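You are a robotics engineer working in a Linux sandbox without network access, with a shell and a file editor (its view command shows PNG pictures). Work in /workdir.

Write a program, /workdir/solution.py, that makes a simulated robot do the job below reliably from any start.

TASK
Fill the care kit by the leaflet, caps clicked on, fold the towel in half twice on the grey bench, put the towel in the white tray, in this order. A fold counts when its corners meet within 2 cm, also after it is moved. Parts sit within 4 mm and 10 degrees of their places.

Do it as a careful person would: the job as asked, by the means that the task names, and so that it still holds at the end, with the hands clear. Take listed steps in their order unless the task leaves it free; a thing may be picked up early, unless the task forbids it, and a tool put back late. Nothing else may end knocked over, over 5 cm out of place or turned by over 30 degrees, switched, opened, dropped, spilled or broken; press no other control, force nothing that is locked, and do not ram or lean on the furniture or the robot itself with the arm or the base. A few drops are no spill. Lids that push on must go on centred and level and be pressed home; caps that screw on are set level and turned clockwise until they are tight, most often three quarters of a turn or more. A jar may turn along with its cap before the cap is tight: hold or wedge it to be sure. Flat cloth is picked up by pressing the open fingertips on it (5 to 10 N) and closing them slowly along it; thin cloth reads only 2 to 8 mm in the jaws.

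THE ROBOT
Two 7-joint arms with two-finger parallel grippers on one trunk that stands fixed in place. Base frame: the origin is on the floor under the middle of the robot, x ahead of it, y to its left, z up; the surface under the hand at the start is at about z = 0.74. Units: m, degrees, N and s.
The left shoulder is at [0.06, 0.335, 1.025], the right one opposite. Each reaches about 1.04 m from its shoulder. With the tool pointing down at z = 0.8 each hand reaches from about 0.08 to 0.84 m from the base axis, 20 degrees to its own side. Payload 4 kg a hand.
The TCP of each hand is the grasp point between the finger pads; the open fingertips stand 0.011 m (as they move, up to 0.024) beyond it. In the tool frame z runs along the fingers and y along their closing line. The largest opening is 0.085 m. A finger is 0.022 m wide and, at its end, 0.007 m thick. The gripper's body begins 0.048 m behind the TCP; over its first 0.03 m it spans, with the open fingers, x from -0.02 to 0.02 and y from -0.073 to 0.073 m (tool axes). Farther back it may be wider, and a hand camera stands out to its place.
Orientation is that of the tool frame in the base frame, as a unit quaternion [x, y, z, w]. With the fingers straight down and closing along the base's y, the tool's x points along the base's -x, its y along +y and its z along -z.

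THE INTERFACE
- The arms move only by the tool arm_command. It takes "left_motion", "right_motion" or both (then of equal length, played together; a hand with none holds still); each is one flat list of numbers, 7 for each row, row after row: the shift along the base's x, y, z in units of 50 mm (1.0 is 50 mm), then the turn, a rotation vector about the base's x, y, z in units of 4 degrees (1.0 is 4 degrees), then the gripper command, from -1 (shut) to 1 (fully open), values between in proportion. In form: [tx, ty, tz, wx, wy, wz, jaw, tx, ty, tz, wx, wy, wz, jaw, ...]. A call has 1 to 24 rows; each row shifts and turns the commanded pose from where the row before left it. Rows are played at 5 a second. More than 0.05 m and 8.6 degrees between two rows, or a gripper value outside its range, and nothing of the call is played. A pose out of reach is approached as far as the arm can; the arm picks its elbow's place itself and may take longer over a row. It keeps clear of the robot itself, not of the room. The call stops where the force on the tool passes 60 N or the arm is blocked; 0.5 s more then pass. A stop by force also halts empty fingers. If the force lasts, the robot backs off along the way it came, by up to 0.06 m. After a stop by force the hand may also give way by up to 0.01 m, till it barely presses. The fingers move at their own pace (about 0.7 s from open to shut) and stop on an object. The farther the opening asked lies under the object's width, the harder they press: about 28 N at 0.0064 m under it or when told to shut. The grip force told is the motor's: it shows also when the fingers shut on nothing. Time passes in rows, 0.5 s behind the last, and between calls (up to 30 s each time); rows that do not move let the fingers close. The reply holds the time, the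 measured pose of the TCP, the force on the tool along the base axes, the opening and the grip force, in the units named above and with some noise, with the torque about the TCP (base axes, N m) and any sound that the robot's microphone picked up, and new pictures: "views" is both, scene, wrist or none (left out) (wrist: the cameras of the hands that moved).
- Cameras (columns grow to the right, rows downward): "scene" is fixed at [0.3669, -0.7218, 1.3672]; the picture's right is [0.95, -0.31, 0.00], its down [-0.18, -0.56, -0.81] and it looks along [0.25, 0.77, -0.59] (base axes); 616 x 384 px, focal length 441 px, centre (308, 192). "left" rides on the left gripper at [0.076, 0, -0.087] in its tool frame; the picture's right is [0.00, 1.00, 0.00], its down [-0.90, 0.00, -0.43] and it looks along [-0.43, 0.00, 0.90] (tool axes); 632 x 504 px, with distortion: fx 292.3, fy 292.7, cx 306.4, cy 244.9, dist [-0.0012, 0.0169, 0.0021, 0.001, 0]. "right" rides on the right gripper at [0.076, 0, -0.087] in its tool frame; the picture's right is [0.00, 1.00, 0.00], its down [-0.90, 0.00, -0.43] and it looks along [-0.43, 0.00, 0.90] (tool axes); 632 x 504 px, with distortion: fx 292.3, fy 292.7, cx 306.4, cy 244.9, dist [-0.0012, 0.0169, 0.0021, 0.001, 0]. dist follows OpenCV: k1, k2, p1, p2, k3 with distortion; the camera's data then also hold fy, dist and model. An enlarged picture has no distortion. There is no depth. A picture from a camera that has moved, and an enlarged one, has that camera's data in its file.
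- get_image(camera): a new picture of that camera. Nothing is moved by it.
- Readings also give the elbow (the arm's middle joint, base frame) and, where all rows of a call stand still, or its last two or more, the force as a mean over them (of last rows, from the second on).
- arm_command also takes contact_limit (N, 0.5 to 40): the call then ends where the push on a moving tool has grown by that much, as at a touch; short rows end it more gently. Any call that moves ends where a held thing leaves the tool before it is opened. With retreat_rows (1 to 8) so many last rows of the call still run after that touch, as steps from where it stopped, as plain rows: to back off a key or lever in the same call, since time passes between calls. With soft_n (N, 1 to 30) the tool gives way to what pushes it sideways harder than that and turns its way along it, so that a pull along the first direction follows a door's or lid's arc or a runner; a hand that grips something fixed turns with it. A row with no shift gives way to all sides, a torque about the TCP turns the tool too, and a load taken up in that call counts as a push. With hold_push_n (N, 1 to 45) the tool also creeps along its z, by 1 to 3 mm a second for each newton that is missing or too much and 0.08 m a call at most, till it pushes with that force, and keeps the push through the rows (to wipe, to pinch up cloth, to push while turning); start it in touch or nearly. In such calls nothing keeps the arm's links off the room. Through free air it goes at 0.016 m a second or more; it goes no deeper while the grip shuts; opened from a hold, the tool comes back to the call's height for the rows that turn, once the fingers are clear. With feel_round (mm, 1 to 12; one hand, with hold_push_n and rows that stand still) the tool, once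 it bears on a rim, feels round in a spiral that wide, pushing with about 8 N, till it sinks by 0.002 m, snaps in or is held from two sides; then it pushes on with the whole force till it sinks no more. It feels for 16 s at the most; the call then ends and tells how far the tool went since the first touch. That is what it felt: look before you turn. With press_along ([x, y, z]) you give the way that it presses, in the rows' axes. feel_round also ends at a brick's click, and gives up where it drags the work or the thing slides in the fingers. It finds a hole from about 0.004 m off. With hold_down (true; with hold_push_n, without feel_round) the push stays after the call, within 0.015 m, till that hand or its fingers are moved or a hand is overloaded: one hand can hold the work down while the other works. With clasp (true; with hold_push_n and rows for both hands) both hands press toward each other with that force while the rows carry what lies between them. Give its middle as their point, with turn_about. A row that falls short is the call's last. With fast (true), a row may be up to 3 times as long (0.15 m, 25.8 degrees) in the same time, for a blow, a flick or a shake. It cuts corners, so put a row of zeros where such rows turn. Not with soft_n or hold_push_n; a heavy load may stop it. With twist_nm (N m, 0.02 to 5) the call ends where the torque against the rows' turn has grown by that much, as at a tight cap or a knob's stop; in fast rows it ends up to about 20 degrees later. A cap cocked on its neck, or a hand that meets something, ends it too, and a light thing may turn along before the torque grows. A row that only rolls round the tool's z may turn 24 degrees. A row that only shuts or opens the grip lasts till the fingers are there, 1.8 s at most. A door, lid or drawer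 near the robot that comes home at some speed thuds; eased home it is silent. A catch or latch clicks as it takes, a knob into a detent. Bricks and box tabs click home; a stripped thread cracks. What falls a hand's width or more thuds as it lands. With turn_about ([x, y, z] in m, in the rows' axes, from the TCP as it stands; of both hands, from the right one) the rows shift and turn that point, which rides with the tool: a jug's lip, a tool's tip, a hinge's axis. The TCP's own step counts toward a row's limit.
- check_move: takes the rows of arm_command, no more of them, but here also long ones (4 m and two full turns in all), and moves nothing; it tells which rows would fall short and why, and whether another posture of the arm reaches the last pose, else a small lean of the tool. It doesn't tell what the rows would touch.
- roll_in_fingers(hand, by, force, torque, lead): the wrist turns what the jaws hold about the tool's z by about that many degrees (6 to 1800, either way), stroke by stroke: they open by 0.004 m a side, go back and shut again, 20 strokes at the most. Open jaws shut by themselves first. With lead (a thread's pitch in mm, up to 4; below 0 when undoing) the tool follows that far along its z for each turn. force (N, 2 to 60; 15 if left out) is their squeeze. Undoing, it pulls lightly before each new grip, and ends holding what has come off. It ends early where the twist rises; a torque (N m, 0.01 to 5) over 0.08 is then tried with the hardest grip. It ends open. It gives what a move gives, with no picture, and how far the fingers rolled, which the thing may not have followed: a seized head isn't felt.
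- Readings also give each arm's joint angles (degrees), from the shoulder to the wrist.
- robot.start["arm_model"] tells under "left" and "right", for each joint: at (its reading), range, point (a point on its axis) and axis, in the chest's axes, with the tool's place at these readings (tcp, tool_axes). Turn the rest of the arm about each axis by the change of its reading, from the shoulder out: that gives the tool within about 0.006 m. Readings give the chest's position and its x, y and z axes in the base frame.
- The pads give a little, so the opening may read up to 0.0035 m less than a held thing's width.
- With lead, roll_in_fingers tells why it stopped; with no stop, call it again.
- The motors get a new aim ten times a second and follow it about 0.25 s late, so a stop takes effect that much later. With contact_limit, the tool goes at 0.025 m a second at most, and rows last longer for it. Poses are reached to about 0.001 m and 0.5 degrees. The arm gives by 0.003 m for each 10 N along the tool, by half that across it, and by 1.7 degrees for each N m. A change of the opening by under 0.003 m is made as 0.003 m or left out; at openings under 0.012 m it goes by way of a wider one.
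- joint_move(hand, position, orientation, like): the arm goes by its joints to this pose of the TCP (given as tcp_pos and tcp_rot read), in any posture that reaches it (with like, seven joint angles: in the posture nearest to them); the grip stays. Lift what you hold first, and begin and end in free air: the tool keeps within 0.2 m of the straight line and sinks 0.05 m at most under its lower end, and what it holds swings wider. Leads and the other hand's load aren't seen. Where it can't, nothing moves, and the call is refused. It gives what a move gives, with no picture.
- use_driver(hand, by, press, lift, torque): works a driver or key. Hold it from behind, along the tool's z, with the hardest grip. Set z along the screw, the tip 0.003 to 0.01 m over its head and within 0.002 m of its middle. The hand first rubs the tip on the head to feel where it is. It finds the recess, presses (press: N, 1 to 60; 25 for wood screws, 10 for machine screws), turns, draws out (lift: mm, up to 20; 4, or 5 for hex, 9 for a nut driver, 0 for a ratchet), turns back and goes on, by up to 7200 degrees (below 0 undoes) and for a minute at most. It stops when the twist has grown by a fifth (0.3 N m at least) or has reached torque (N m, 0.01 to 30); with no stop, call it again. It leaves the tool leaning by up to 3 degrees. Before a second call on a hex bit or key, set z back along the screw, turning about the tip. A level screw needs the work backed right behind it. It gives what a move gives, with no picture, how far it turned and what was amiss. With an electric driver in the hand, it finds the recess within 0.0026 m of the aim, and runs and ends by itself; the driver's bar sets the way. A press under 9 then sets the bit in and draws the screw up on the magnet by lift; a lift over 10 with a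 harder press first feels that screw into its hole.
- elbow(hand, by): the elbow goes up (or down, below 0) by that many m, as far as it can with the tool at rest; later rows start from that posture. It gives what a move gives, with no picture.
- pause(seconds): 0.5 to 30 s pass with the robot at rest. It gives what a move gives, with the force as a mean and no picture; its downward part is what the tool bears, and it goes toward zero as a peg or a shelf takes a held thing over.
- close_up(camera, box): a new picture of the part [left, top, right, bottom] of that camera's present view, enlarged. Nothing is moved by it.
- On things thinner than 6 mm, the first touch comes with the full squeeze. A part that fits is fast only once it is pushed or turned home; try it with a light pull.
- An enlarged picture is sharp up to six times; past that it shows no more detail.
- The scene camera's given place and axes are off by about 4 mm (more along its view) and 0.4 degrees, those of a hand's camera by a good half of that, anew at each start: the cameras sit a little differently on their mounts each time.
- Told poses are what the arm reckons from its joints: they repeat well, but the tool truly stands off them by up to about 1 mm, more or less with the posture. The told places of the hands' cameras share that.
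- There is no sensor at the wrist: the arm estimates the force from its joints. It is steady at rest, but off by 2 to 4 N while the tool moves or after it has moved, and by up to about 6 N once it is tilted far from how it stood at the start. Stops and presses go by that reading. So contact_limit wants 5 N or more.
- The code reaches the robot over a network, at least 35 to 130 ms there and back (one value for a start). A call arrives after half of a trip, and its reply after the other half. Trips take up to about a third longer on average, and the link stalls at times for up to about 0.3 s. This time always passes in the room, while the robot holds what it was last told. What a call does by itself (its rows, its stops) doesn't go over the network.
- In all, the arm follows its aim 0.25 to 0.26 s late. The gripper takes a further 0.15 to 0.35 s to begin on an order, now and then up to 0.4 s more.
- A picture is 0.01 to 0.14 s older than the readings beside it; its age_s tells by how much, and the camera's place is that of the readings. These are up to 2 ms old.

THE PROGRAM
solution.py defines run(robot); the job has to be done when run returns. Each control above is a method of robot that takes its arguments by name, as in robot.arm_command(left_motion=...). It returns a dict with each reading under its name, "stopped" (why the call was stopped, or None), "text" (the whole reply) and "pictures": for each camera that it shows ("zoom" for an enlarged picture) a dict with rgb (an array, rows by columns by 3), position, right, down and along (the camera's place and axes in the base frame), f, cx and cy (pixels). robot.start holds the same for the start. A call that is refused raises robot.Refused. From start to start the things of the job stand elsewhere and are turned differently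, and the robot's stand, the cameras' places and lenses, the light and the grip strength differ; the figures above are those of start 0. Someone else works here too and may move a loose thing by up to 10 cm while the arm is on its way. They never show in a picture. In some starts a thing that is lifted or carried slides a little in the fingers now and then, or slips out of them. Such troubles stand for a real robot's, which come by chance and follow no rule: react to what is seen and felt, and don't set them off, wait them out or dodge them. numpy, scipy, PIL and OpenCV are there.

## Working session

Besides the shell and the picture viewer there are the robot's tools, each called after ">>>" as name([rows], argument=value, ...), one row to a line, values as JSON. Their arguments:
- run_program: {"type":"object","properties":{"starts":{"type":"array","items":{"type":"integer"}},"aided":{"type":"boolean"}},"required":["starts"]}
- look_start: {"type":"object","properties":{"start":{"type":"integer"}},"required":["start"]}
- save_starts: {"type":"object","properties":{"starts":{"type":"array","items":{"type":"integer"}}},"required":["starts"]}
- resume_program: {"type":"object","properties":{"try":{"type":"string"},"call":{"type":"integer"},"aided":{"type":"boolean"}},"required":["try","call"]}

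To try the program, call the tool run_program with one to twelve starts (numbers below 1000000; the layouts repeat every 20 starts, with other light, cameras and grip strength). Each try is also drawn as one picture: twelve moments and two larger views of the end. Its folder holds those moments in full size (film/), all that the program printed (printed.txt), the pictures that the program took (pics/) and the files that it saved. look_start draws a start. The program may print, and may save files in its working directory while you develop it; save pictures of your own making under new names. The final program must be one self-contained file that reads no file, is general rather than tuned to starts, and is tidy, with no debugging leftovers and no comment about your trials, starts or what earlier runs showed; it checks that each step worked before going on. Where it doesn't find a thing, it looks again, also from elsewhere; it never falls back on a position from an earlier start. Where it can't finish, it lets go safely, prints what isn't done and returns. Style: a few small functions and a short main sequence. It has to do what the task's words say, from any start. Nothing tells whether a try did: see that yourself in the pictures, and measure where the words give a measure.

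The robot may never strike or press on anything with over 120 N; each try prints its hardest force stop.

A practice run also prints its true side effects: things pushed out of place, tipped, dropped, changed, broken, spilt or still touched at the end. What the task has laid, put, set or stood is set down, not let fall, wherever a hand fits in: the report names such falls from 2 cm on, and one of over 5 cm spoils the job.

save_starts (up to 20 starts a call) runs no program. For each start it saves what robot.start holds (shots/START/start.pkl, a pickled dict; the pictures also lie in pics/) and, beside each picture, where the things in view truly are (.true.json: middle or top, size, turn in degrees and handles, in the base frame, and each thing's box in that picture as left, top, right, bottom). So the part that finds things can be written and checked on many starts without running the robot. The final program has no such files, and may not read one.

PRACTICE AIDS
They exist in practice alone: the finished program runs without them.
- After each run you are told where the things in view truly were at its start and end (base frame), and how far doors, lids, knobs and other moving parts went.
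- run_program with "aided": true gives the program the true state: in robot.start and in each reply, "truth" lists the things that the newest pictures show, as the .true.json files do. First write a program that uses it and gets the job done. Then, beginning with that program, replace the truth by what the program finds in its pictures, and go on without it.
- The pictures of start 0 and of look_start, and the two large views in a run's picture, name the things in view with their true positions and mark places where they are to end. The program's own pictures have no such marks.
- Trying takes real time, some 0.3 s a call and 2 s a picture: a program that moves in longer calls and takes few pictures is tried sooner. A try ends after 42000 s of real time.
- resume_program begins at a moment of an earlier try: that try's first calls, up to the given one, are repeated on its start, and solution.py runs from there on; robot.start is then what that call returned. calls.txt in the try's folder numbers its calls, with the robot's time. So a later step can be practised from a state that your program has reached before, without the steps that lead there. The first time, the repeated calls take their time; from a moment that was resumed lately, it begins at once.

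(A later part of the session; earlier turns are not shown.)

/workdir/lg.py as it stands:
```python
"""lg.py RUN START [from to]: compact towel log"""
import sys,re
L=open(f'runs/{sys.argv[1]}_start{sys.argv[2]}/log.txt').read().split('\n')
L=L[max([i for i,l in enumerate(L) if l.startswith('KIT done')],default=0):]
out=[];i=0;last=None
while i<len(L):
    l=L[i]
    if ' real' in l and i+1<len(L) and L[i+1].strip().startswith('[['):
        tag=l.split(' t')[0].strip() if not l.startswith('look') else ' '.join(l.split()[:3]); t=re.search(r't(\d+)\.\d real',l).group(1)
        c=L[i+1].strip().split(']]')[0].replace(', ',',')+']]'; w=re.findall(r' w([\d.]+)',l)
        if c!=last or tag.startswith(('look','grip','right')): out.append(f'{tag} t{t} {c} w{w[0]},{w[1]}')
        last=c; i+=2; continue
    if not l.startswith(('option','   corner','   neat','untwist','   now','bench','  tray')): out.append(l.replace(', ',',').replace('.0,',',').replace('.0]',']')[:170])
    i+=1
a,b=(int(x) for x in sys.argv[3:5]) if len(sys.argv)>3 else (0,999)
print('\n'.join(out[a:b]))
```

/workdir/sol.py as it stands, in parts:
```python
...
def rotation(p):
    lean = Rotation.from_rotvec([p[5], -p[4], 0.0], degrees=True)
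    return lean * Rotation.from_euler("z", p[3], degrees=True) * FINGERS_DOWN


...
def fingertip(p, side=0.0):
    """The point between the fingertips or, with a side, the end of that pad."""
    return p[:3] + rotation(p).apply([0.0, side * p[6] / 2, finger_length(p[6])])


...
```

```bash
cd /workdir; python3 lg.py 077 341 0 110; sed -n 75,293p src/c_towel.py
```

```text
KIT done 245.6
look area 0.0226 t267 [[596,22,2],[560,118,1],[413,60,2],[461,-16,1]] w85.3,85.3
[([415,-30],95,0.28),([595,-2],123,0.05),([627,33],78,0.49),([560,150],63,0.09),([440,126],97,0.46),([388,44],115,0.17)]
pressed t275 [[604,27,2],[562,114,1],[413,60,2],[461,-16,1]] w44.5,44.9
shut t277 [[587,13,8],[553,114,1],[413,60,2],[460,-17,1]] w3.1,4.1
lifted t283 [[327,63,303],[354,149,286],[347,191,45],[348,4,95]] w3.1,4.1
span 0.175
drawn t296 [[572,56,61],[593,226,29],[333,283,2],[380,-3,1]] w3.1,4.1
look area 0.0694 t305 [[586,69,12],[578,218,1],[329,288,2],[373,0,1]] w83.6,85.3
[([372,-2],85,0.86),([599,246],117,0.1),([328,287],92,0.99)]
flank t322 [[510,-19,1],[546,140,1],[334,239,3],[433,-21,55]] w7.1,70.4
   flank [34,-8,-13] 0.2
   tip err [0,-2,0]
rightgrip t330 [[493,-16,1],[544,137,1],[334,239,3],[422,-7,46]] w7.1,2.4
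flank t334 [[494,-15,1],[544,137,1],[334,239,3],[431,-12,47]] w7.1,70.4
   flank [48,-24,-25] 3.1
   tip err [16,-27,-4]
   flank [47,-22,-35] 1.4
   tip err [15,-26,-14]
Beginning anew: the right hand did not get the corner
look area 0.0498 t348 [[492,-18,1],[544,138,1],[333,241,3],[435,0,1]] w85.3,85.3
[([502,-44],106,0.37),([580,149],124,0.04),([334,241],91,0.99)]
pressed t356 [[492,-18,1],[544,138,1],[334,242,2],[430,3,1]] w43.9,44.9
shut t359 [[489,-22,1],[543,139,1],[376,243,3],[387,21,10]] w2.4,5.4
lifted t363 [[236,24,100],[329,215,53],[329,239,303],[280,42,308]] w2.4,3.7
span 0.17
drawn t374 [[362,24,1],[337,224,1],[572,248,56],[522,48,64]] w2.4,3.7
look area 0.0610 t383 [[362,24,1],[340,224,1],[582,252,6],[549,61,27]] w85.3,85.3
[([374,-19],91,0.65),([602,253],101,0.71),([337,220],87,0.81)]
pressed t392 [[362,24,1],[340,223,1],[583,252,7],[551,61,28]] w43.9,44.5
shut t395 [[356,30,1],[348,187,13],[592,218,15],[556,63,21]] w8.5,2.7
lifted t400 [[374,52,55],[328,46,312],[330,280,325],[373,264,36]] w2.7,2.7
span 0.227
drawn t411 [[334,36,1],[571,45,67],[571,290,79],[336,272,4]] w2.7,2.7
look area 0.0751 t419 [[337,40,1],[611,48,18],[633,287,5],[344,275,4]] w85.3,85.3
[([336,40],72,0.42),([619,51],104,0.51),([633,316],80,0.46),([341,303],86,0.95)]
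pressed t427 [[336,41,1],[611,49,18],[632,289,3],[345,275,4]] w44.5,43.9
shut t430 [[334,47,1],[609,54,18],[628,275,13],[357,262,14]] w8.8,9.2
lifted t436 [[303,31,79],[342,290,62],[330,320,311],[330,58,312]] w9.2,8.5
span 0.265
drawn t447 [[370,20,10],[353,310,1],[573,334,67],[574,58,67]] w9.2,8.8
look area 0.0682 t455 [[370,20,10],[354,310,1],[597,331,10],[597,59,17]] w85.3,85.3
[([368,18],71,0.4),([603,41],88,0.68),([602,341],75,0.18),([353,310],86,0.9)]
flank t470 [[403,-16,70],[353,255,1],[597,277,3],[506,12,9]] w2.4,70.4
   flank [-13,-18,3] 0.1
   tip err [0,-3,1]
rightgrip t477 [[404,-19,70],[353,255,1],[597,277,3],[506,12,9]] w2.4,1.7
    right off [[-24,2,-21]] w 1.7
find t485 [[359,34,35],[352,255,1],[598,275,3],[506,12,3]] w85.3,1.7
slid t493 [[352,108,36],[355,365,-20],[605,352,3],[510,89,3]] w85.3,1.7
   edge 0.0 overhang 0.012 0.012
under t503 [[352,108,36],[355,368,5],[605,352,3],[510,89,3]] w79.2,1.7
gripped t508 [[352,108,36],[359,386,9],[606,352,3],[510,89,3]] w1.7,1.7
    left off [[-24,0,-25]] w 1.7
held t510 [[351,108,54],[360,383,58],[603,355,3],[511,91,3]] w1.7,1.7
lifted t514 [[328,62,349],[328,317,355],[329,349,69],[363,65,73]] w1.7,1.7
span 0.251
drawn t526 [[612,65,44],[616,316,49],[345,350,1],[341,55,1]] w1.7,1.7
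off t535 [[637,46,1],[638,328,16],[345,350,1],[343,56,1]] w17.7,17.7
look area 0.0862 t549 [[637,46,1],[638,328,16],[345,350,1],[343,56,1]] w85.3,85.3
[([341,56],92,0.92),([637,47],79,0.66),([640,336],86,0.93),([344,353],90,0.94)]
flank t564 [[522,-23,1],[617,248,16],[338,303,1],[428,44,45]] w2.0,71.1
   flank [42,-2,-16] 0.1
   tip err [-8,-8,7]
rightgrip t577 [[510,-20,1],[616,248,16],[337,297,1],[416,25,49]] w2.0,2.0
    right off [[-34,12,-26]] w 2.0
find t585 [[527,-22,1],[616,248,16],[340,321,1],[321,61,32]] w85.3,2.0
slid t592 [[523,25,1],[619,295,16],[339,372,-1],[331,86,32]] w85.3,2.0
   edge -0.004 overhang 0.013 0.013
under t602 [[523,25,1],[619,295,16],[341,371,6],[331,86,32]] w79.2,2.0
gripped t607 [[523,25,1],[619,295,16],[343,372,7],[331,86,32]] w2.0,2.0
    left off [[-22,-8,-18]] w 2.0
held t609 [[524,26,1],[618,295,17],[340,369,52],[329,86,50]] w1.7,2.0
lifted t613 [[329,18,75],[360,298,64],[317,317,344],[316,59,360]] w1.7,2.0
span 0.249
drawn t624 [[368,27,10],[353,319,1],[579,324,76],[581,45,87]] w1.7,2.0
arc t627 [[383,28,9],[365,319,1],[463,328,114],[472,43,116]] w1.7,2.0
   near err [([1,-1],'z',1,'gap',0),([-8,4],'z',9,'gap',-9)] 286
arc t629 [[376,27,10],[368,318,1],[398,315,84],[423,28,82]] w1.7,2.0
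   near err [([0,0],'z',1,'gap',0),([-6,4],'z',10,'gap',-9)] 287
landed t632 [[373,28,11],[369,317,1],[369,314,25],[394,24,21]] w1.7,2.0
off t636 [[371,26,2],[369,318,1],[353,314,1],[373,24,4]] w18.4,17.7
slid t664 [[355,93,3],[371,361,-24],[349,380,-13],[348,92,1]] w85.3,85.3
   edge -0.005 overhang 0.026 0.026
   stack err [[0,-1],[-7,-2]]
under t676 [[355,93,3],[373,367,-1],[354,383,0],[348,92,1]] w79.2,85.3
gripped t681 [[355,93,3],[386,361,-9],[349,384,0],[348,92,1]] w2.4,85.3
    left off [[-19,-9,4],[-56,-8,-20]] w 2.4
over t689 [[354,92,3],[387,119,17],[354,88,27],[347,90,1]] w2.4,85.3
off t693 [[354,92,3],[381,108,23],[352,83,13],[346,90,1]] w18.0,85.3
slid t710 [[361,381,-4],[371,355,24],[351,388,7],[360,388,-10]] w84.7,85.3
   edge 0.0 overhang 0.023 0.03
under t720 [[360,379,10],[369,350,26],[351,380,26],[362,385,7]] w78.9,85.3
gripped t725 [[358,380,7],[366,349,26],[346,381,21],[366,387,14]] w3.1,85.3
slid t739 [[357,381,-9],[365,354,25],[346,390,7],[359,392,-11]] w84.7,85.3
   edge -0.002 overhang 0.027 0.031
under t749 [[357,382,7],[364,350,26],[346,383,23],[363,393,5]] w77.5,85.3
gripped t754 [[358,384,-2],[366,354,24],[344,381,17],[369,394,2]] w3.7,85.3
    left off [[-39,-10,-20],[-31,24,1],[-53,9,-23],[-28,-9,-30]] w 3.7
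offered t767 [[388,96,262],[419,108,237],[404,83,263],[390,102,276]] w3.1,70.4
combed t776 [[385,108,277],[407,109,251],[407,86,263],[391,102,280]] w3.1,16.0
    right off [[-24,14,-11],[4,-2,-11],[-22,-3,-32],[-30,4,-19]] w 4.1
both t780 [[386,131,336],[402,112,317],[402,115,350],[396,130,346]] w3.1,4.1
passed t784 [[386,131,336],[402,112,317],[403,115,350],[397,130,345]] w29.9,4.1
way 0 [41,37,38,41,43,45]
overtray t790 [[593,-359,300],[621,-362,288],[610,-362,320],[597,-355,312]] w29.9,4.1
laid t796 [[457,-493,17],[483,-482,28],[456,-497,44],[451,-497,29]] w29.9,4.1
off t800 [[451,-495,5],[483,-480,25],[457,-507,22],[446,-496,9]] w29.9,18.0
in tray [[-86,-66],[-54,-51],[-80,-78],[-91,-67]]

    if not len(pixels):
        return None
    return pixels[pixels[:, 1] > pixels[:, 1].max() - 0.001 * scale].mean(axis=0) + [0.0, 0.001 * scale]


def outline(plan, mask):
    """The outline of the largest patch, counter-clockwise, one point a millimetre, and its area."""
    contours, _ = cv2.findContours((mask > 0.5).astype(np.uint8), cv2.RETR_EXTERNAL, cv2.CHAIN_APPROX_NONE)
    if not contours:
        return None, 0.0
    points = plan.place(max(contours, key=cv2.contourArea)[:, 0, ::-1])
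    area = 0.5 * np.sum(points[:, 0] * np.roll(points[:, 1], -1) - points[:, 1] * np.roll(points[:, 0], -1))
    points = ndimage.gaussian_filter1d(points[::1 if area > 0 else -1], 1.5, axis=0, mode="wrap")
    points = np.vstack([points, points[:1]])
    run = np.r_[0, np.cumsum(np.linalg.norm(np.diff(points, axis=0), axis=1))]
    even = np.arange(0, max(run[-1], 0.002), 0.001)
    return np.stack([np.interp(even, run, points[:, k]) for k in (0, 1)], axis=1), abs(area)


def line_through(points):
    """A point and the direction of the best line, and the points' scatter about it."""
    middle = points.mean(axis=0)
    direction = np.linalg.svd(points - middle, full_matrices=False)[2][0]
    direction *= np.sign(direction @ (points[-1] - points[0])) or 1.0
    return middle, direction, np.std((points - middle) @ across(direction))


def crossing(p, u, q, v):
    return p + u * ((q - p) @ across(v)) / (u @ across(v))


class Tip:
    """A convex bend of the outline, with how much it looks like a corner of the towel."""

    def __init__(self, points, index):
        self.index = index
        before = line_through(stretch_of(points, index - 45, 40))
        after = line_through(stretch_of(points, index + 6, 40))
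        self.angle = 180.0 - wrap(bearing(after[1]) - bearing(before[1]))
        self.inward = unit(across(before[1]) + across(after[1]))
        self.place = points[index]
        self.quality = 0.0
        if 50 < self.angle < 135:
            apex = crossing(*before[:2], *after[:2])
            gap = np.linalg.norm(apex - points[index])
            self.quality = np.exp(-0.5 * (((self.angle - 90) / 14) ** 2 + (max(gap - 0.003, 0) / 0.004) ** 2
                                          + (max(before[2], after[2]) / 0.0015) ** 2))
            if gap < 0.006:
                self.place = apex


def tips(points):
    if points is None or len(points) < 100:
        return []
    ahead, behind = np.roll(points, -16, axis=0) - points, points - np.roll(points, 16, axis=0)
    turn = np.degrees(np.arctan2(behind[:, 0] * ahead[:, 1] - behind[:, 1] * ahead[:, 0], (ahead * behind).sum(axis=1)))
    peaks = (turn == ndimage.maximum_filter1d(turn, 31, mode="wrap")) & (turn > 28)
    return [Tip(points, int(i)) for i in np.flatnonzero(peaks)]


def tip_near(points, place, inward, reach):
    """The outermost tip of an outline near a place, or None."""
    found = [t for t in tips(points) if t.inward @ inward > 0.7 and np.linalg.norm(t.place - place) < reach]
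    print("   corner", [((t.place * 1000).round().tolist(), round(t.angle), round(float(t.quality), 2)) for t in found])
    return min(found, key=lambda t: t.place @ inward, default=None)


def stretch_of(points, first, count):
    """So many points of the outline from the first on, backward if the count is negative."""
    return points.take(range(first, first + count, np.sign(count)), axis=0, mode="wrap")


def bulge(points):
    """How far a stretch of the outline strays from its chord."""
    return np.abs((points - points[0]) @ across(unit(points[-1] - points[0]))).max()


def near_corners(points, found):
    """The near left and near right corners, if a whole edge runs between them and the right side edge is straight; else None."""
    for right in found:
        if 68 < right.angle < 100 and right.quality > 0.3 and abs(bearing(right.inward) - 45) < 30 \
                and bulge(stretch_of(points, right.index, 110)) < 0.008:
            for left in found:
                run, span = (right.index - left.index) % len(points), np.linalg.norm(left.place - right.place)
                if 0.272 < span < 0.31 and run < 325 and 60 < left.angle < 115 and bulge(stretch_of(points, left.index, run)) < 0.03:
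                    return [Corner(h, t.place, wrap(bearing(t.inward) + SIDE[h] * 45)) for h, t in zip(HANDS, (left, right))]
    return None


def outermost(points, corner, reach):
    """The point of the outline that lies farthest out at a corner, within reach of it, and how much of the corner is missing there."""
    axes = np.array([corner.point(1, 0), corner.point(0, 1)]) - corner.place
    near = [] if points is None else points[np.linalg.norm(points - corner.place, axis=1) < reach]
    if not len(near):
        raise Spoilt("a corner is not where it should be")
    place = near[(near @ axes.sum(axis=0)).argmin()]
    local = (points - place) @ axes.T
    edges = [local[(np.abs(local[:, k] - 0.055) < 0.025) & (local[:, 1 - k] < 0.02), 1 - k] for k in (0, 1)]
    return place, -0.707 * sum(np.median(edge) for edge in edges if len(edge))


def grips(points, found, combed):
    """Pairs of tips to lift the towel by, each with its worth; from the first to the second the towel is on the left.
    A whole edge is best. A corner and a point of one of its edges bring a whole edge out; once the towel is combed,
    its nearest tip is a corner. A heap is taken by its longest, sharpest lobes."""
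    middle, area = points.mean(axis=0), cv2.contourArea(points.astype(np.float32))
    for a in found:
        for b in found:
            run, span = (b.index - a.index) % len(points), np.linalg.norm(b.place - a.place)
            if 0.25 < span < 0.325 and run < 350 and bulge(stretch_of(points, a.index, run)) < 0.025 and area > 0.05 \
                    and max(abs(a.angle - 90), abs(b.angle - 90)) < 28 and max(a.quality, b.quality) > 0.3:
                yield 3 + a.quality + b.quality - abs(span - TOWEL_SIDE) / 0.04, a, b
            elif 0.08 < span and run < len(points) / 2:
                lobes = sum(min(np.linalg.norm(t.place - middle), 0.13) - max(t.angle, 45) / 1000 for t in (a, b))
                yield 10 * lobes - 5 * span - 0.6, a, b
        trailing = combed and a.angle < 115 and a.place[0] < points[:, 0].min() + 0.005
        for way in (1, -1) * int(trailing or a.quality > 0.35):
            arm = next((n for n in range(60, 260, 5) if bulge(stretch_of(points, a.index, way * n)) > 0.004 + 3e-5 * n), 260)
            if arm > 125 or trailing:
                b = Tip(points, (a.index + way * np.clip(arm - 20, 115, 210)) % len(points))
                b.inward, b.quality = 0.707 * across(way * unit(b.place - a.place)), 0.0
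                yield (1 + 0.5 * max(a.quality, trailing) + arm / 400 + 0.15 * (b.place[1] > a.place[1]), *(a, b)[::way])


def ranked(points, found, combed):
    """The grips with their worth, the best first. The near edge, which was combed last, is the likeliest to be clean."""
    options = []
    for worth, a, b in grips(points, found, combed):
        for grip in (Grip(a, b, 1.0), Grip(b, a, -1.0)):
            _, angle, _, inward = grip.line()
            options += [(worth + 0.3 * inward[0] * (worth > 1) - 0.02 * abs(angle - 90) / 90, grip)] * int(abs(angle - 90) < 115)
    return sorted(options, key=lambda option: -option[0])


def quad(points):
    """The outline's outermost points toward its four corners: near left, near right, far left, far right."""
    turn = cv2.minAreaRect((points * 1000).astype(np.float32))[2]
    ahead = heading((turn + 45) % 90 - 45)
    return np.array([points[np.argmax(points @ (x * ahead + y * across(ahead)))] for x in (-1, 1) for y in (1, -1)])


def neat(points, area, length):
    """Whether an outline is that of the towel folded to half its side by this length, with nothing standing out."""
    sides = np.sort(cv2.minAreaRect((points * 1000).astype(np.float32))[1]) / 1000 if area > 0.01 else np.zeros(2)
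    print("   neat", (sides * 1000).round().tolist(), round(area, 4), round(area / max(sides.prod(), 1e-6), 3))
    return (np.abs(sides - [TOWEL_SIDE / 2, length] - 0.008) < 0.022).all() and area > 0.82 * sides.prod()


def touch_pose(xy, up, yaw, lean, opening):
    """The pose with the lowest edge of the fingertips up above the bench at xy."""
    p = pose(at_height(xy, BENCH_Z + up), yaw, lean, opening)
    return changed(p, 0.009 * np.sin(np.radians(np.linalg.norm(lean))) * UP - finger_length(opening) * rotation(p).apply(UP))


def level_pose(hand, xy, up, yaw, opening=0.0, lean=(0.0, 0.0)):
    """The touch pose, leant further as the arm's reach needs; open fingertips stay level."""
    away = unit(xy - SHOULDER[hand][:2])
    p = within_reach(hand, touch_pose(xy, up, yaw, lean, opening), heading(yaw) * np.sign(heading(yaw) @ away) if opening else away)
    return touch_pose(xy, up, yaw, p[4:6], opening)


def pad_pose(corner, layers):
    """The left hand with its open fingertips just inside a near left corner of so many layers: one behind the other,
    or, to turn the folded towel, on both sides of its diagonal."""
    if layers == 4:
        return level_pose("left", corner.point(0.068, 0.074), layers * PLY, 135 + corner.angle, OPEN)
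    p = touch_pose(corner.point(0.06, 0.047), layers * PLY, 270 + corner.angle, (0.0, 0.0), OPEN)
    return within_reach("left", p, heading(corner.angle))


def fingertip(p, side=0.0):
    """The point between the fingertips or, with a side, the end of that pad."""
    return p[:3] + rotation(p).apply([0.0, side * p[6] / 2, finger_length(p[6])])


def opened(p, opening, side=0.0):
    """The pose with another opening in which that fingertip keeps its place."""
    new = changed(p, opening=opening)
    return changed(new, fingertip(p, side) - fingertip(new, side))


def face_pose(hand, xy, up, angle, opening=0.0, tilt=TILT, roll=0.0, back=0.0):
    """The hand at its own side of the towel, whose side edges run at angle, with the fingers leant inward
    by tilt and backward by back. The end of the lower pad is up above the bench at xy."""
    p = pose(UP, 180 + angle + SIDE[hand] * roll, tilt * heading(angle - SIDE[hand] * 90) - back * heading(angle), opening)
    return changed(p, at_height(xy, BENCH_Z + up) - fingertip(p, -SIDE[hand]))


def eased(hand, poses_of):
    """The poses that poses_of gives for the least backward lean at which the arm is at ease in them all."""
    options = map(poses_of, sorted(range(-20, 40), key=abs))
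    return next((poses for poses in options if all(at_ease(hand, p) for p in poses)), poses_of(0))


def easy_face_pose(hand, xy, up, angle, tilt=TILT, roll=0.0, back=0.0):
    return eased(hand, lambda more: [face_pose(hand, xy, up, angle, 0.0, tilt, roll, back + more)])[0]


class Corner:
    """A near corner of the towel on a hand's side."""

    def __init__(self, hand, place, angle):
        self.hand, self.place, self.angle = hand, place, angle

    def point(self, ahead, inward):
        return self.place + ahead * heading(self.angle) + inward * heading(self.angle - SIDE[self.hand] * 90)


class Grip:
    """A tip for each hand. The towel lies to the right of the line from the right hand to the left one, if the way is 1."""
    inset = {"left": 0.026, "right": 0.026}

    def __init__(self, left, right, way):
        self.ends, self.way = {"left": left, "right": right}, way

    def line(self):
        """Centre, angle and span of two pinches just inside the tips, and the direction into the towel."""
        left, right = [t.place + self.inset[h] * t.inward for h, t in self.ends.items()]
        return (left + right) / 2, 90 + wrap(bearing(left - right) - 90), np.linalg.norm(left - right), -self.way * across(unit(left - right))
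```

```bash
cd /workdir; cat > t50.py <<'E'
"""for each run: the last left single-layer grip: corner before (z), overhang, in-tool; then fold errors"""
import sys,glob,re,numpy as np,itertools
for r in sys.argv[1:]:
  for d in sorted(glob.glob(f'runs/{r}_start*')):
    L=open(d+'/log.txt').read().split('\n')
    C=lambda i:np.array(eval(L[i+1].strip().split(']]')[0]+']]'))
    land=[i for i,l in enumerate(L) if l.startswith('landed')]
    if not land: continue
    k=land[0]
    g=max(i for i in range(k) if 'left off' in L[i]); ro=max(i for i in range(k) if 'right off' in L[i])
    e=max(i for i in range(g) if 'overhang' in L[i]); s=max(i for i in range(g) if L[i].startswith('slid')); u=max(i for i in range(g) if L[i].startswith('under'))
    lk=max(i for i in range(ro) if L[i].startswith('look'))
    j=np.argmax(C(u)[:,1]-0.5*C(u)[:,0]); left=round(eval(re.findall(r'^bench (\[.*?\])','\n'.join(L),re.M)[-1])[1]*1000)
    tips=eval(L[lk+2]); t=min(tips,key=lambda t:np.linalg.norm(np.array(t[0])-C(lk)[j,:2]))
    f2=[i for i,l in enumerate(L) if l.startswith('FOLD2')]; en=[i for i,l in enumerate(L) if l.startswith('END')]
    mx=lambda c:round(max(np.linalg.norm(a-b) for a,b in itertools.combinations(c,2)))
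    of=next(i for i in range(k,len(L)) if L[i].startswith('off')); c=C(of); o=sorted(range(4),key=lambda m:np.linalg.norm(c[m]-c[j]))[1]
    print(d[5:8],d[-3:],'passes',sum(l.startswith('drawn') for l in L[:k]),'tip',t[1],t[2],'z',C(lk)[j,2],'slid',(C(s)[j]-[0,left,0])[1:].tolist(),'seen',L[e].split()[3],'under',(C(u)[j]-[0,left,0])[1:].tolist(),L[g].split('off ')[1].replace(', ',','),'F1',(c[j]-c[o]).tolist(),'F2',mx(C(f2[0])) if f2 else None,'END',mx(C(en[0])) if en else None)
E
python3 t50.py 061 070 077 | cut -c1-200
```

```text
061 260 passes 3 tip 85 0.71 z 1 slid [11, -14] seen 0.008 under [6, 13] [[-17,-1,-25]] w 2.2 F1 [0, 5, 0] F2 9 END 16
061 261 passes 3 tip 99 0.6 z 1 slid [10, -12] seen 0.015 under [3, 12] [[-11,-2,-11]] w 1.5 F1 [9, -12, 1] F2 18 END 25
061 263 passes 5 tip 88 0.96 z 6 slid [16, 1] seen 0.016 under [3, 17] [[-18,0,-11]] w 1.6 F1 [4, 2, 10] F2 19 END 23
061 266 passes 3 tip 78 0.31 z 1 slid [11, -8] seen 0.015 under [1, 11] [[-8,-1,-19]] w 2.1 F1 [8, 2, 1] F2 11 END 14
061 270 passes 3 tip 108 0.28 z 1 slid [8, -13] seen 0.016 under [-2, 13] [[-9,1,-24]] w 1.5 F1 [3, 0, 2] F2 11 END 17
061 271 passes 3 tip 80 0.63 z 2 slid [14, -11] seen 0.013 under [7, 18] [[-11,0,-25]] w 1.7 F1 [3, 0, 5] F2 8 END 24
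061 275 passes 6 tip 94 0.13 z 1 slid [8, -6] seen 0.018 under [9, 15] [[-3,0,-14]] w 1.9 F1 [20, -2, -2] F2 20 END 28
061 277 passes 3 tip 77 0.2 z 1 slid [9, -10] seen 0.017 under [9, 9] [[-17,-1,-23]] w 2.0 F1 [5, 0, 2] F2 15 END 12
061 278 passes 3 tip 75 0.17 z 1 slid [14, -11] seen 0.021 under [12, 13] [[-17,0,-29]] w 1.6 F1 [2, 4, -1] F2 19 END 26
061 279 passes 3 tip 90 0.69 z 4 slid [16, -6] seen 0.015 under [14, 21] [[-14,1,-24]] w 2.0 F1 [4, -1, 4] F2 8 END 12
070 320 passes 3 tip 83 0.66 z 1 slid [12, -9] seen 0.012 under [13, 16] [[-20,0,-22]] w 1.9 F1 [-3, -4, 0] F2 12 END 11
070 321 passes 3 tip 82 0.64 z 1 slid [12, -10] seen 0.013 under [12, 17] [[-21,1,-22]] w 1.9 F1 [3, -7, 2] F2 18 END 26
070 322 passes 3 tip 84 0.82 z 1 slid [13, -10] seen 0.013 under [12, 17] [[-21,3,-24]] w 1.9 F1 [-4, -1, 2] F2 12 END 10
070 323 passes 3 tip 88 0.21 z 1 slid [13, -9] seen 0.019 under [10, 11] [[-21,-8,-13]] w 2.1 F1 [6, -7, 1] F2 16 END 31
070 324 passes 3 tip 82 0.63 z 1 slid [16, -6] seen 0.017 under [12, 22] [[-20,2,-23]] w 1.9 F1 [0, -1, 2] F2 8 END 29
070 325 passes 3 tip 107 0.21 z 2 slid [12, -9] seen 0.012 under [7, 14] [[-20,2,-23]] w 2.0 F1 [-1, -6, 2] F2 17 END 14
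070 326 passes 4 tip 71 0.39 z 11 slid [21, 9] seen 0.019 under [13, 26] [[-21,11,-27]] w 1.5 F1 [-10, 0, 15] F2 21 END 16
070 327 passes 3 tip 79 0.57 z 1 slid [13, -14] seen 0.009 under [15, 18] [[-21,2,-24]] w 2.0 F1 [-6, -2, 2] F2 16 END 13
070 328 passes 3 tip 80 0.63 z 1 slid [15, -2] seen 0.013 under [8, 20] [[-23,2,-18]] w 2.1 F1 [-1, 0, 2] F2 13 END 32
070 330 passes 3 tip 90 0.76 z 1 slid [12, -17] seen 0.012 under [6, 19] [[-24,1,-17]] w 2.0 F1 [2, 2, 1] F2 12 END 14
070 331 passes 3 tip 86 0.84 z 5 slid [14, -6] seen 0.013 under [3, 22] [[-22,1,-15]] w 1.9 F1 [-3, -10, 4] F2 15 END 14
077 332 passes 3 tip 78 0.45 z 1 slid [18, -2] seen 0.017 under [17, 7] [[-24,-7,-23]] w 1.5 F1 [0, 2, 2] F2 11 END 9
077 333 passes 3 tip 75 0.17 z 1 slid [13, -10] seen 0.019 under [14, 7] [[-25,-1,-26]] w 1.5 F1 [-3, -4, 0] F2 17 END 10
077 334 passes 3 tip 88 0.86 z 1 slid [11, -11] seen 0.014 under [12, 14] [[-23,0,-19]] w 1.9 F1 [-7, -9, -1] F2 12 END 12
077 335 passes 3 tip 94 0.37 z 1 slid [4, -8] seen 0.018 under [6, 6] [[-19,-10,-15]] w 1.5 F1 [4, -10, 3] F2 18 END 18
077 336 passes 7 tip 97 0.85 z 1 slid [20, -5] seen 0.018 under [12, 13] [[-24,0,-25]] w 1.9 F1 [-10, -6, 12] F2 30 END 25
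077 337 passes 3 tip 84 0.58 z 1 slid [14, -9] seen 0.018 under [12, 1] [[-15,-14,-20]] w 1.6 F1 [7, -5, 1] F2 19 END 13
077 338 passes 3 tip 78 0.19 z 1 slid [13, -10] seen 0.021 under [17, 6] [[-18,-10,-21]] w 1.5 F1 [2, -4, 2] F2 20 END 12
077 339 passes 3 tip 77 0.19 z 1 slid [9, -10] seen 0.015 under [9, 3] [[-16,-11,-15]] w 2.2 F1 [6, 0, 2] F2 13 END 16
077 340 passes 3 tip 87 0.85 z 1 slid [6, -13] seen 0.01 under [-5, 16] [[-24,2,-13]] w 2.0 F1 [-4, -6, 0] F2 13 END 10
077 341 passes 6 tip 90 0.94 z 1 slid [13, -1] seen 0.013 under [12, 6] [[-22,-8,-18]] w 2.0 F1 [-16, -4, 0] F2 45 END 43
077 342 passes 3 tip 91 0.85 z 1 slid [9, -15] seen 0.009 under [6, 8] [[-25,-7,-24]] w 2.0 F1 [-3, -5, 1] F2 19 END 12
077 343 passes 3 tip 87 0.28 z 1 slid [10, -3] seen 0.016 under [6, 14] [[-10,12,-5]] w 2.0 F1 [11, -7, 11] F2 35 END 22
```

```bash
cd /workdir; ls runs/077_start341/snap* | head -14 | xargs -n1 basename | tr '\n' ' '; ls runs/077_start336/snap* | head -14 | xargs -n1 basename | tr '\n' ' '; python3 z2.py 4 480 '077_341:00_look|02_look|03_find|05_look|07_look|09_look|11_look:left:w' '077_341:04_rightgrip:scene' '077_336:00_look|02_look|04_look|06_look|08_look|09_find|10_look|12_look:left:w'
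```

```text
snap_00_look.pkl snap_01_lifted.pkl snap_02_look.pkl snap_03_find.pkl snap_04_rightgrip.pkl snap_05_look.pkl snap_06_lifted.pkl snap_07_look.pkl snap_08_lifted.pkl snap_09_look.pkl snap_10_lifted.pkl snap_11_look.pkl snap_12_find.pkl snap_13_rightgrip.pkl snap_00_look.pkl snap_01_lifted.pkl snap_02_look.pkl snap_03_lifted.pkl snap_04_look.pkl snap_05_lifted.pkl snap_06_look.pkl snap_07_lifted.pkl snap_08_look.pkl snap_09_find.pkl snap_10_look.pkl snap_11_lifted.pkl snap_12_look.pkl snap_13_find.pkl 16
```

View /workdir/viz/a.png

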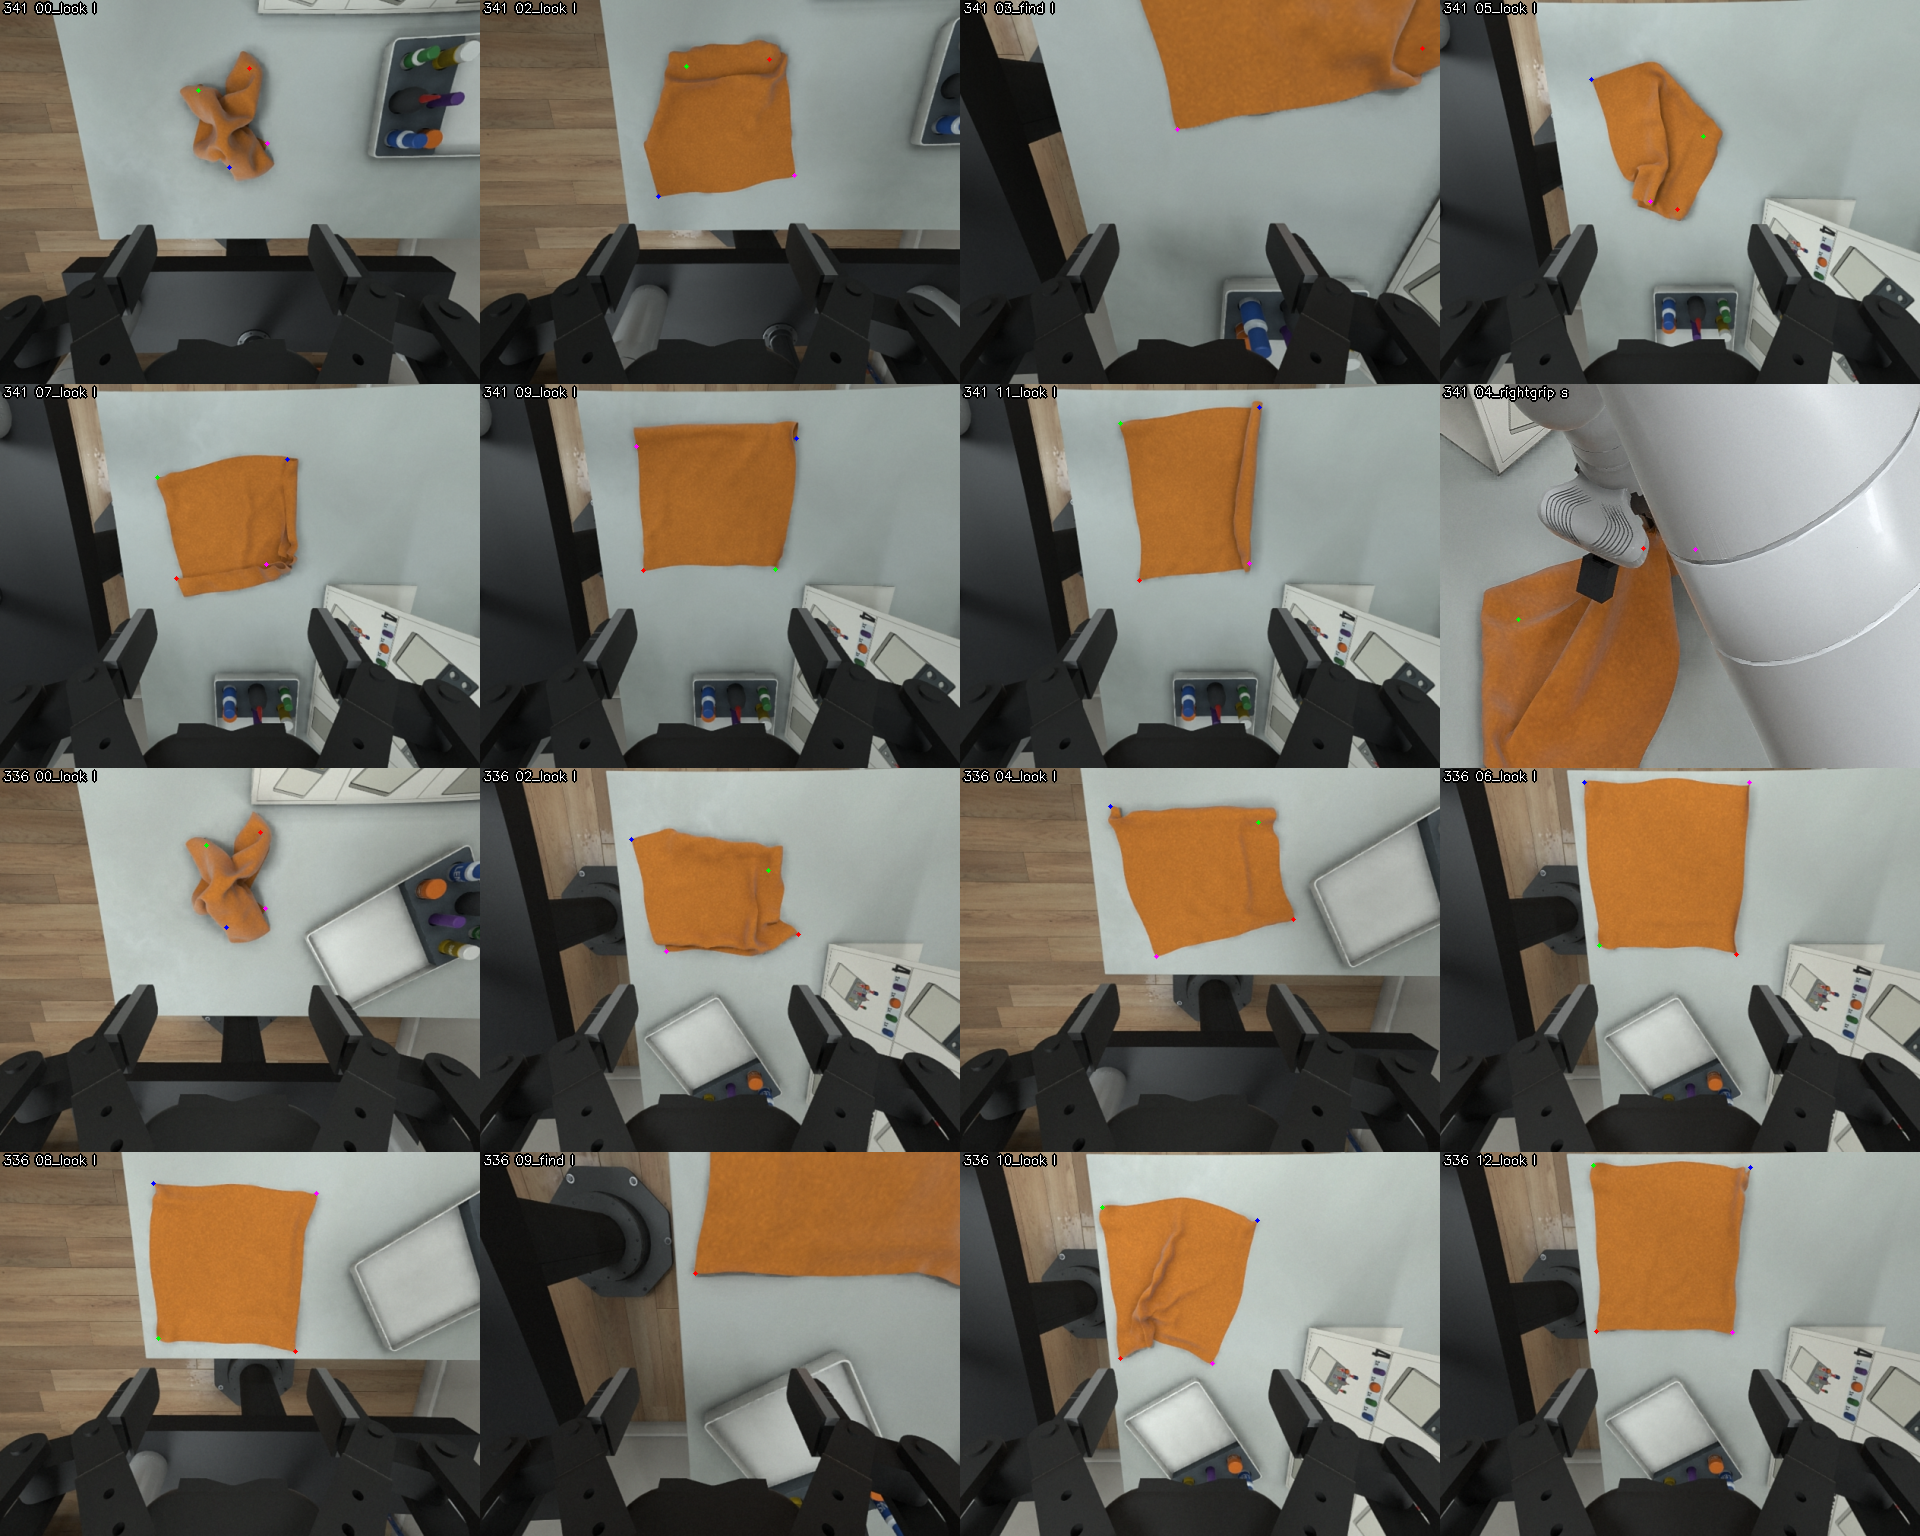

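```bash
cd /workdir; cat > t51.py <<'E'
"""take_right: pinch width, tip offset, grip width, in-tool corner"""
import sys,glob,re,pickle,numpy as np
from sol import *
for r in sys.argv[1:]:
  for d in sorted(glob.glob(f'runs/{r}_start*')):
    L=open(d+'/log.txt').read().split('\n'); out=[]
    snaps=[pickle.load(open(f,'rb')) for f in sorted(glob.glob(d+'/snap_*rightgrip.pkl'))]; n=0
    for i,l in enumerate(L):
        if l.startswith('   flank ['): tip=l.split('flank ')[1].split(']')[0].replace(', ',',').replace('.0','')+']'
        if l.startswith('rightgrip'):
            w=re.findall(r' w([\d.]+)',l); s=snaps[n] if n<len(snaps) else None; n+=1; t=''
            if s:
                p=s['pose']['right']; c=s['corners']; c=c[np.linalg.norm(c-fingertip(p),axis=1).argmin()]
                t=str((rotation(p).inv().apply(c-fingertip(p))*1000).round().astype(int).tolist()).replace(', ',',')
            out.append(f"p{w[0]} {tip} g{w[1]} {t}")
        if 'anew' in l: out.append('ANEW')
    print(d[5:8],d[-3:],' | '.join(out))
E
python3 t51.py 061 070 077 | cut -c1-230
```

```text
061 260 p2.5 [15,-6,-14] g2.2 [-28,0,-21] | p2.5 [-8,-15,-5] g2.2 [-27,-7,-21]
061 261 p2.0 [5,-3,-13] g1.5 [-28,4,-23] | p2.0 [-12,-11,-6] g1.5 [-29,-5,-23]
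061 263 p2.0 [19,-4,-17] g1.6 [-27,1,-21] | p2.3 [-5,-21,-6] g1.6 [-27,2,-22] | ANEW | p2.3 [0,-14,0] g1.6 [-25,0,-23] | p2.0 [36,-4,-33] g3.2 [-24,2,-29] | p2.0 [31,-16,-26] g2.0 [-24,2,-20]
061 266 p8.4 [18,-10,-10] g1.5 [-25,8,-20] | p2.4 [5,-23,-10] g2.1 [-28,1,-19]
061 267 
061 270 p1.9 [18,-6,-16] g1.5 [-27,0,-22] | p2.5 [-4,-9,-6] g1.5 [-31,-8,-26]
061 271 p2.0 [16,-6,-14] g1.7 [-27,2,-21] | p2.5 [-4,-16,-9] g1.7 [-29,0,-23]
061 275 p2.4 [25,3,-19] g2.4 [-25,10,-25] | ANEW | p2.4 [-16,-18,-12] g1.6 [-29,-9,-21] | ANEW | p2.4 [25,4,-34] g1.9 [-25,8,-23] | p2.4 [-14,-18,0] g1.9 [-26,-6,-21]
061 276 
061 277 p2.0 [15,-5,-15] g1.5 [-29,0,-21] | p2.4 [8,-21,-14] g1.5 [-28,0,-20]
061 278 p2.0 [19,-5,-17] g1.6 [-25,4,-21] | p2.4 [-13,-14,1] g1.6 [-28,-8,-21]
061 279 p2.3 [15,-7,-15] g1.7 [-28,1,-21] | p2.3 [-6,-19,-7] g1.7 [-25,-9,-21]
070 320 p2.6 [6,-5,-11] g1.6 [-24,-1,-23] | p1.9 [-1,-16,-4] g1.6 [-29,-8,-26]
070 321 p10.8 [4,-6,-10] g1.9 [-24,1,-23] | p2.4 [-7,-10,-6] g1.9 [-27,-5,-24]
070 322 p2.9 [7,-1,-13] g1.9 [-25,-1,-25] | p2.9 [-10,-10,-1] g1.6 [-24,-9,-25]
070 323 p2.5 [-6,1,-9] g1.5 [-21,0,-28] | p2.5 [-4,-16,-8] g1.5 [-24,1,-22]
070 324 p2.6 [17,-7,-16] g1.9 [-23,1,-22] | p2.6 [-5,-17,-9] g1.6 [-23,0,-23]
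070 325 p2.4 [21,-9,-14] g2.0 [-25,-1,-20] | p2.4 [-4,-10,-6] g1.6 [-26,-10,-25]
070 326 p2.5 [14,8,-25] g2.0 [-18,8,-38] | ANEW | p2.0 [18,-11,-11] g1.5 [-25,0,-22] | p2.0 [8,-13,-20] g1.5 [-22,-11,-23]
070 327 p2.3 [16,-7,-16] g2.0 [-24,2,-20] | p2.9 [-8,-18,-4] g2.0 [-25,0,-21]
070 328 p2.3 [15,-9,-14] g2.1 [-25,1,-22] | p2.9 [-13,-19,1] g2.1 [-25,0,-23]
070 329 
070 330 p2.4 [14,-8,-15] g2.0 [-26,0,-21] | p2.4 [-4,-15,-6] g1.6 [-24,-10,-21]
070 331 p1.9 [29,-3,-19] g1.6 [-25,2,-23] | p1.9 [0,-26,-16] g1.6 [-22,-12,-22]
077 332 p2.4 [11,-5,-14] g1.5 [-24,2,-22] | p2.4 [-8,-18,-3] g2.0 [-24,-8,-21]
077 333 p2.4 [15,-8,-18] g1.5 [-24,0,-22] | p2.4 [-13,-9,-1] g1.5 [-24,-9,-25]
077 334 p9.2 [24,-8,-14] g1.9 [-26,8,-21] | p2.4 [-7,-16,-10] g1.6 [-23,1,-26]
077 335 p2.0 [22,1,-12] g1.5 [-26,8,-22] | p2.4 [-9,-15,-4] g1.5 [-25,1,-22]
077 336 ANEW | p2.9 [-10,-28,-19] g1.9 [-24,-1,-24] | p2.4 [15,-17,-20] g1.9 [-25,4,-23]
077 337 p1.9 [21,-7,-15] g1.6 [-23,-1,-22] | p2.6 [-5,-20,-7] g1.9 [-22,1,-19]
077 338 p2.2 [21,-2,-21] g1.5 [-24,0,-22] | p2.2 [-11,-15,-2] g1.9 [-24,1,-20]
077 339 p10.4 [10,-7,-13] g2.2 [-25,3,-21] | p2.9 [-8,-16,-1] g2.2 [-24,-9,-22]
077 340 p10.4 [7,-4,-11] g2.0 [-25,-1,-24] | p2.4 [-10,-14,-3] g2.0 [-24,0,-25]
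077 341 p7.1 [34,-8,-13] g2.4 [-25,2,-2] | ANEW | p2.4 [-13,-18,3] g1.7 [-25,1,-22] | p2.0 [42,-2,-16] g2.0 [-33,10,-29]
077 342 p2.3 [7,-4,-13] g1.6 [-25,-1,-21] | p2.3 [-5,-14,-5] g1.6 [-24,-10,-22]
077 343 p2.3 [17,-5,-15] g2.0 [-24,-1,-22] | p2.3 [-2,-13,-6] g1.6 [-25,-9,-23]
```

```bash
cd /workdir; cat > t52.py <<'E'
"""left single-layer grips: width, in-tool corner"""
import sys,glob,re,pickle,numpy as np
from sol import *
for r in sys.argv[1:]:
  for d in sorted(glob.glob(f'runs/{r}_start*')):
    L=open(d+'/log.txt').read().split('\n'); out=[]
    snaps=[pickle.load(open(f,'rb')) for f in sorted(glob.glob(d+'/snap_*gripped.pkl'))]; n=0; flag=False
    for i,l in enumerate(L):
        if l.startswith('gripped'):
            w=re.findall(r' w([\d.]+)',l); s=snaps[n] if n<len(snaps) else None; n+=1; t=''
            if s:
                p=s['pose']['left']; c=s['corners']; c=c[np.linalg.norm(c-fingertip(p),axis=1).argmin()]
                t=str((rotation(p).inv().apply(c-fingertip(p))*1000).round().astype(int).tolist()).replace(', ',',')
            ok='left off' in L[i+2]; flag|=not ok
            out.append(f"g{w[0]}{'' if ok else '!'} {t}")
        if l.startswith('landed'): out.append('F1')
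        if l.startswith('FOLD2'): out.append('F2')
        if 'anew' in l: out.append('ANEW '+l[16:40]); flag=True
    if flag: print(d[5:8],d[-3:],' | '.join(out))
E
python3 t52.py 060 061 070 077 | cut -c1-330; grep -h "anew\|Not done" runs/063_*/printed.txt runs/06[0-2]*/log.txt | sort | uniq -c
```

```text
060 240 g1.6 [-40,-1,-19] | g2.9! [-18,-7,3] | g2.1 [-23,0,2] | F1 | g2.9 [-48,3,2] | F2 | g3.9 [-13,4,-21]
060 243 ANEW the right hand did not g | ANEW the left hand did not ge | g0.0! [-35,-24,10] | g0.0! [-36,-25,10] | g10.4! [-31,-17,0] | ANEW the left hand did not ge | g1.9 [-26,-14,-8]
060 253 ANEW the right hand did not g | g2.1 [-27,-8,-21] | g2.1 [-34,-4,-25] | F1 | g2.3 [-39,-12,-19] | F2 | g4.8 [-40,-2,-15]
060 254 ANEW the right hand did not g | g1.9 [-35,-2,-22] | g1.9 [-23,-5,-14] | F1 | g3.0 [-55,-4,-10] | F2 | g4.4 [-29,-6,-21]
061 263 g1.6 [-33,0,-20] | g0.0! [20,20,9] | g0.0! [24,21,12] | g0.0! [20,14,19] | ANEW the left hand did not ge | g2.0 [-25,-5,-17] | g1.6 [-18,0,-11] | F1 | g4.0 [-45,-6,-26] | F2 | g4.0 [-34,0,-12]
061 275 ANEW the right hand did not g | g1.6 [-25,-10,-20] | ANEW the right hand did not g | g1.9 [-32,-3,-21] | g1.9 [-3,0,-14] | F1 | g2.4 [-39,0,-18] | F2 | g4.0 [-33,11,-18]
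070 326 g0.0! [23,-1,-3] | g0.0! [21,-10,-4] | g0.0! [19,-4,-4] | ANEW the left hand did not ge | g1.5 [-20,8,-11] | g1.5 [-21,11,-27] | F1 | g2.7 [-47,-3,-16] | F2 | g4.0 [-34,9,-21]
077 336 ANEW the right hand did not g | g1.9 [-16,-12,-20] | g1.9 [-24,0,-25] | F1 | g2.4 [-34,-17,-24] | F2 | g4.5 [-43,19,-13]
077 341 ANEW the right hand did not g | g1.7 [-24,0,-25] | g2.0 [-22,-8,-18] | F1 | g2.4 [-19,-9,4] | F2 | g3.1! [-33,5,-27] | g3.7 [-31,24,1]
      1 Beginning anew: the corners are not clean
      4 Beginning anew: the left hand did not get the towel's edge
      7 Beginning anew: the right hand did not get the corner
      1 Not done: fill the kit, fold the towel twice, put the towel in the tray (the blower is not in its place).
      1 Not done: fill the kit, fold the towel twice, put the towel in the tray (the brush is not in its place).
      1 Not done: fill the kit, fold the towel twice, put the towel in the tray (the orange lid is not in its place).
      1 Not done: fill the kit, fold the towel twice, put the towel in the tray (the purple cap is not in its place).
      1 Not done: fold the towel twice, put the towel in the tray (dev time limit).
      1 Not done: fold the towel twice, put the towel in the tray (the bench's edges were not found).
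      1 Not done: fold the towel twice, put the towel in the tray (the towel could not be spread out).
```

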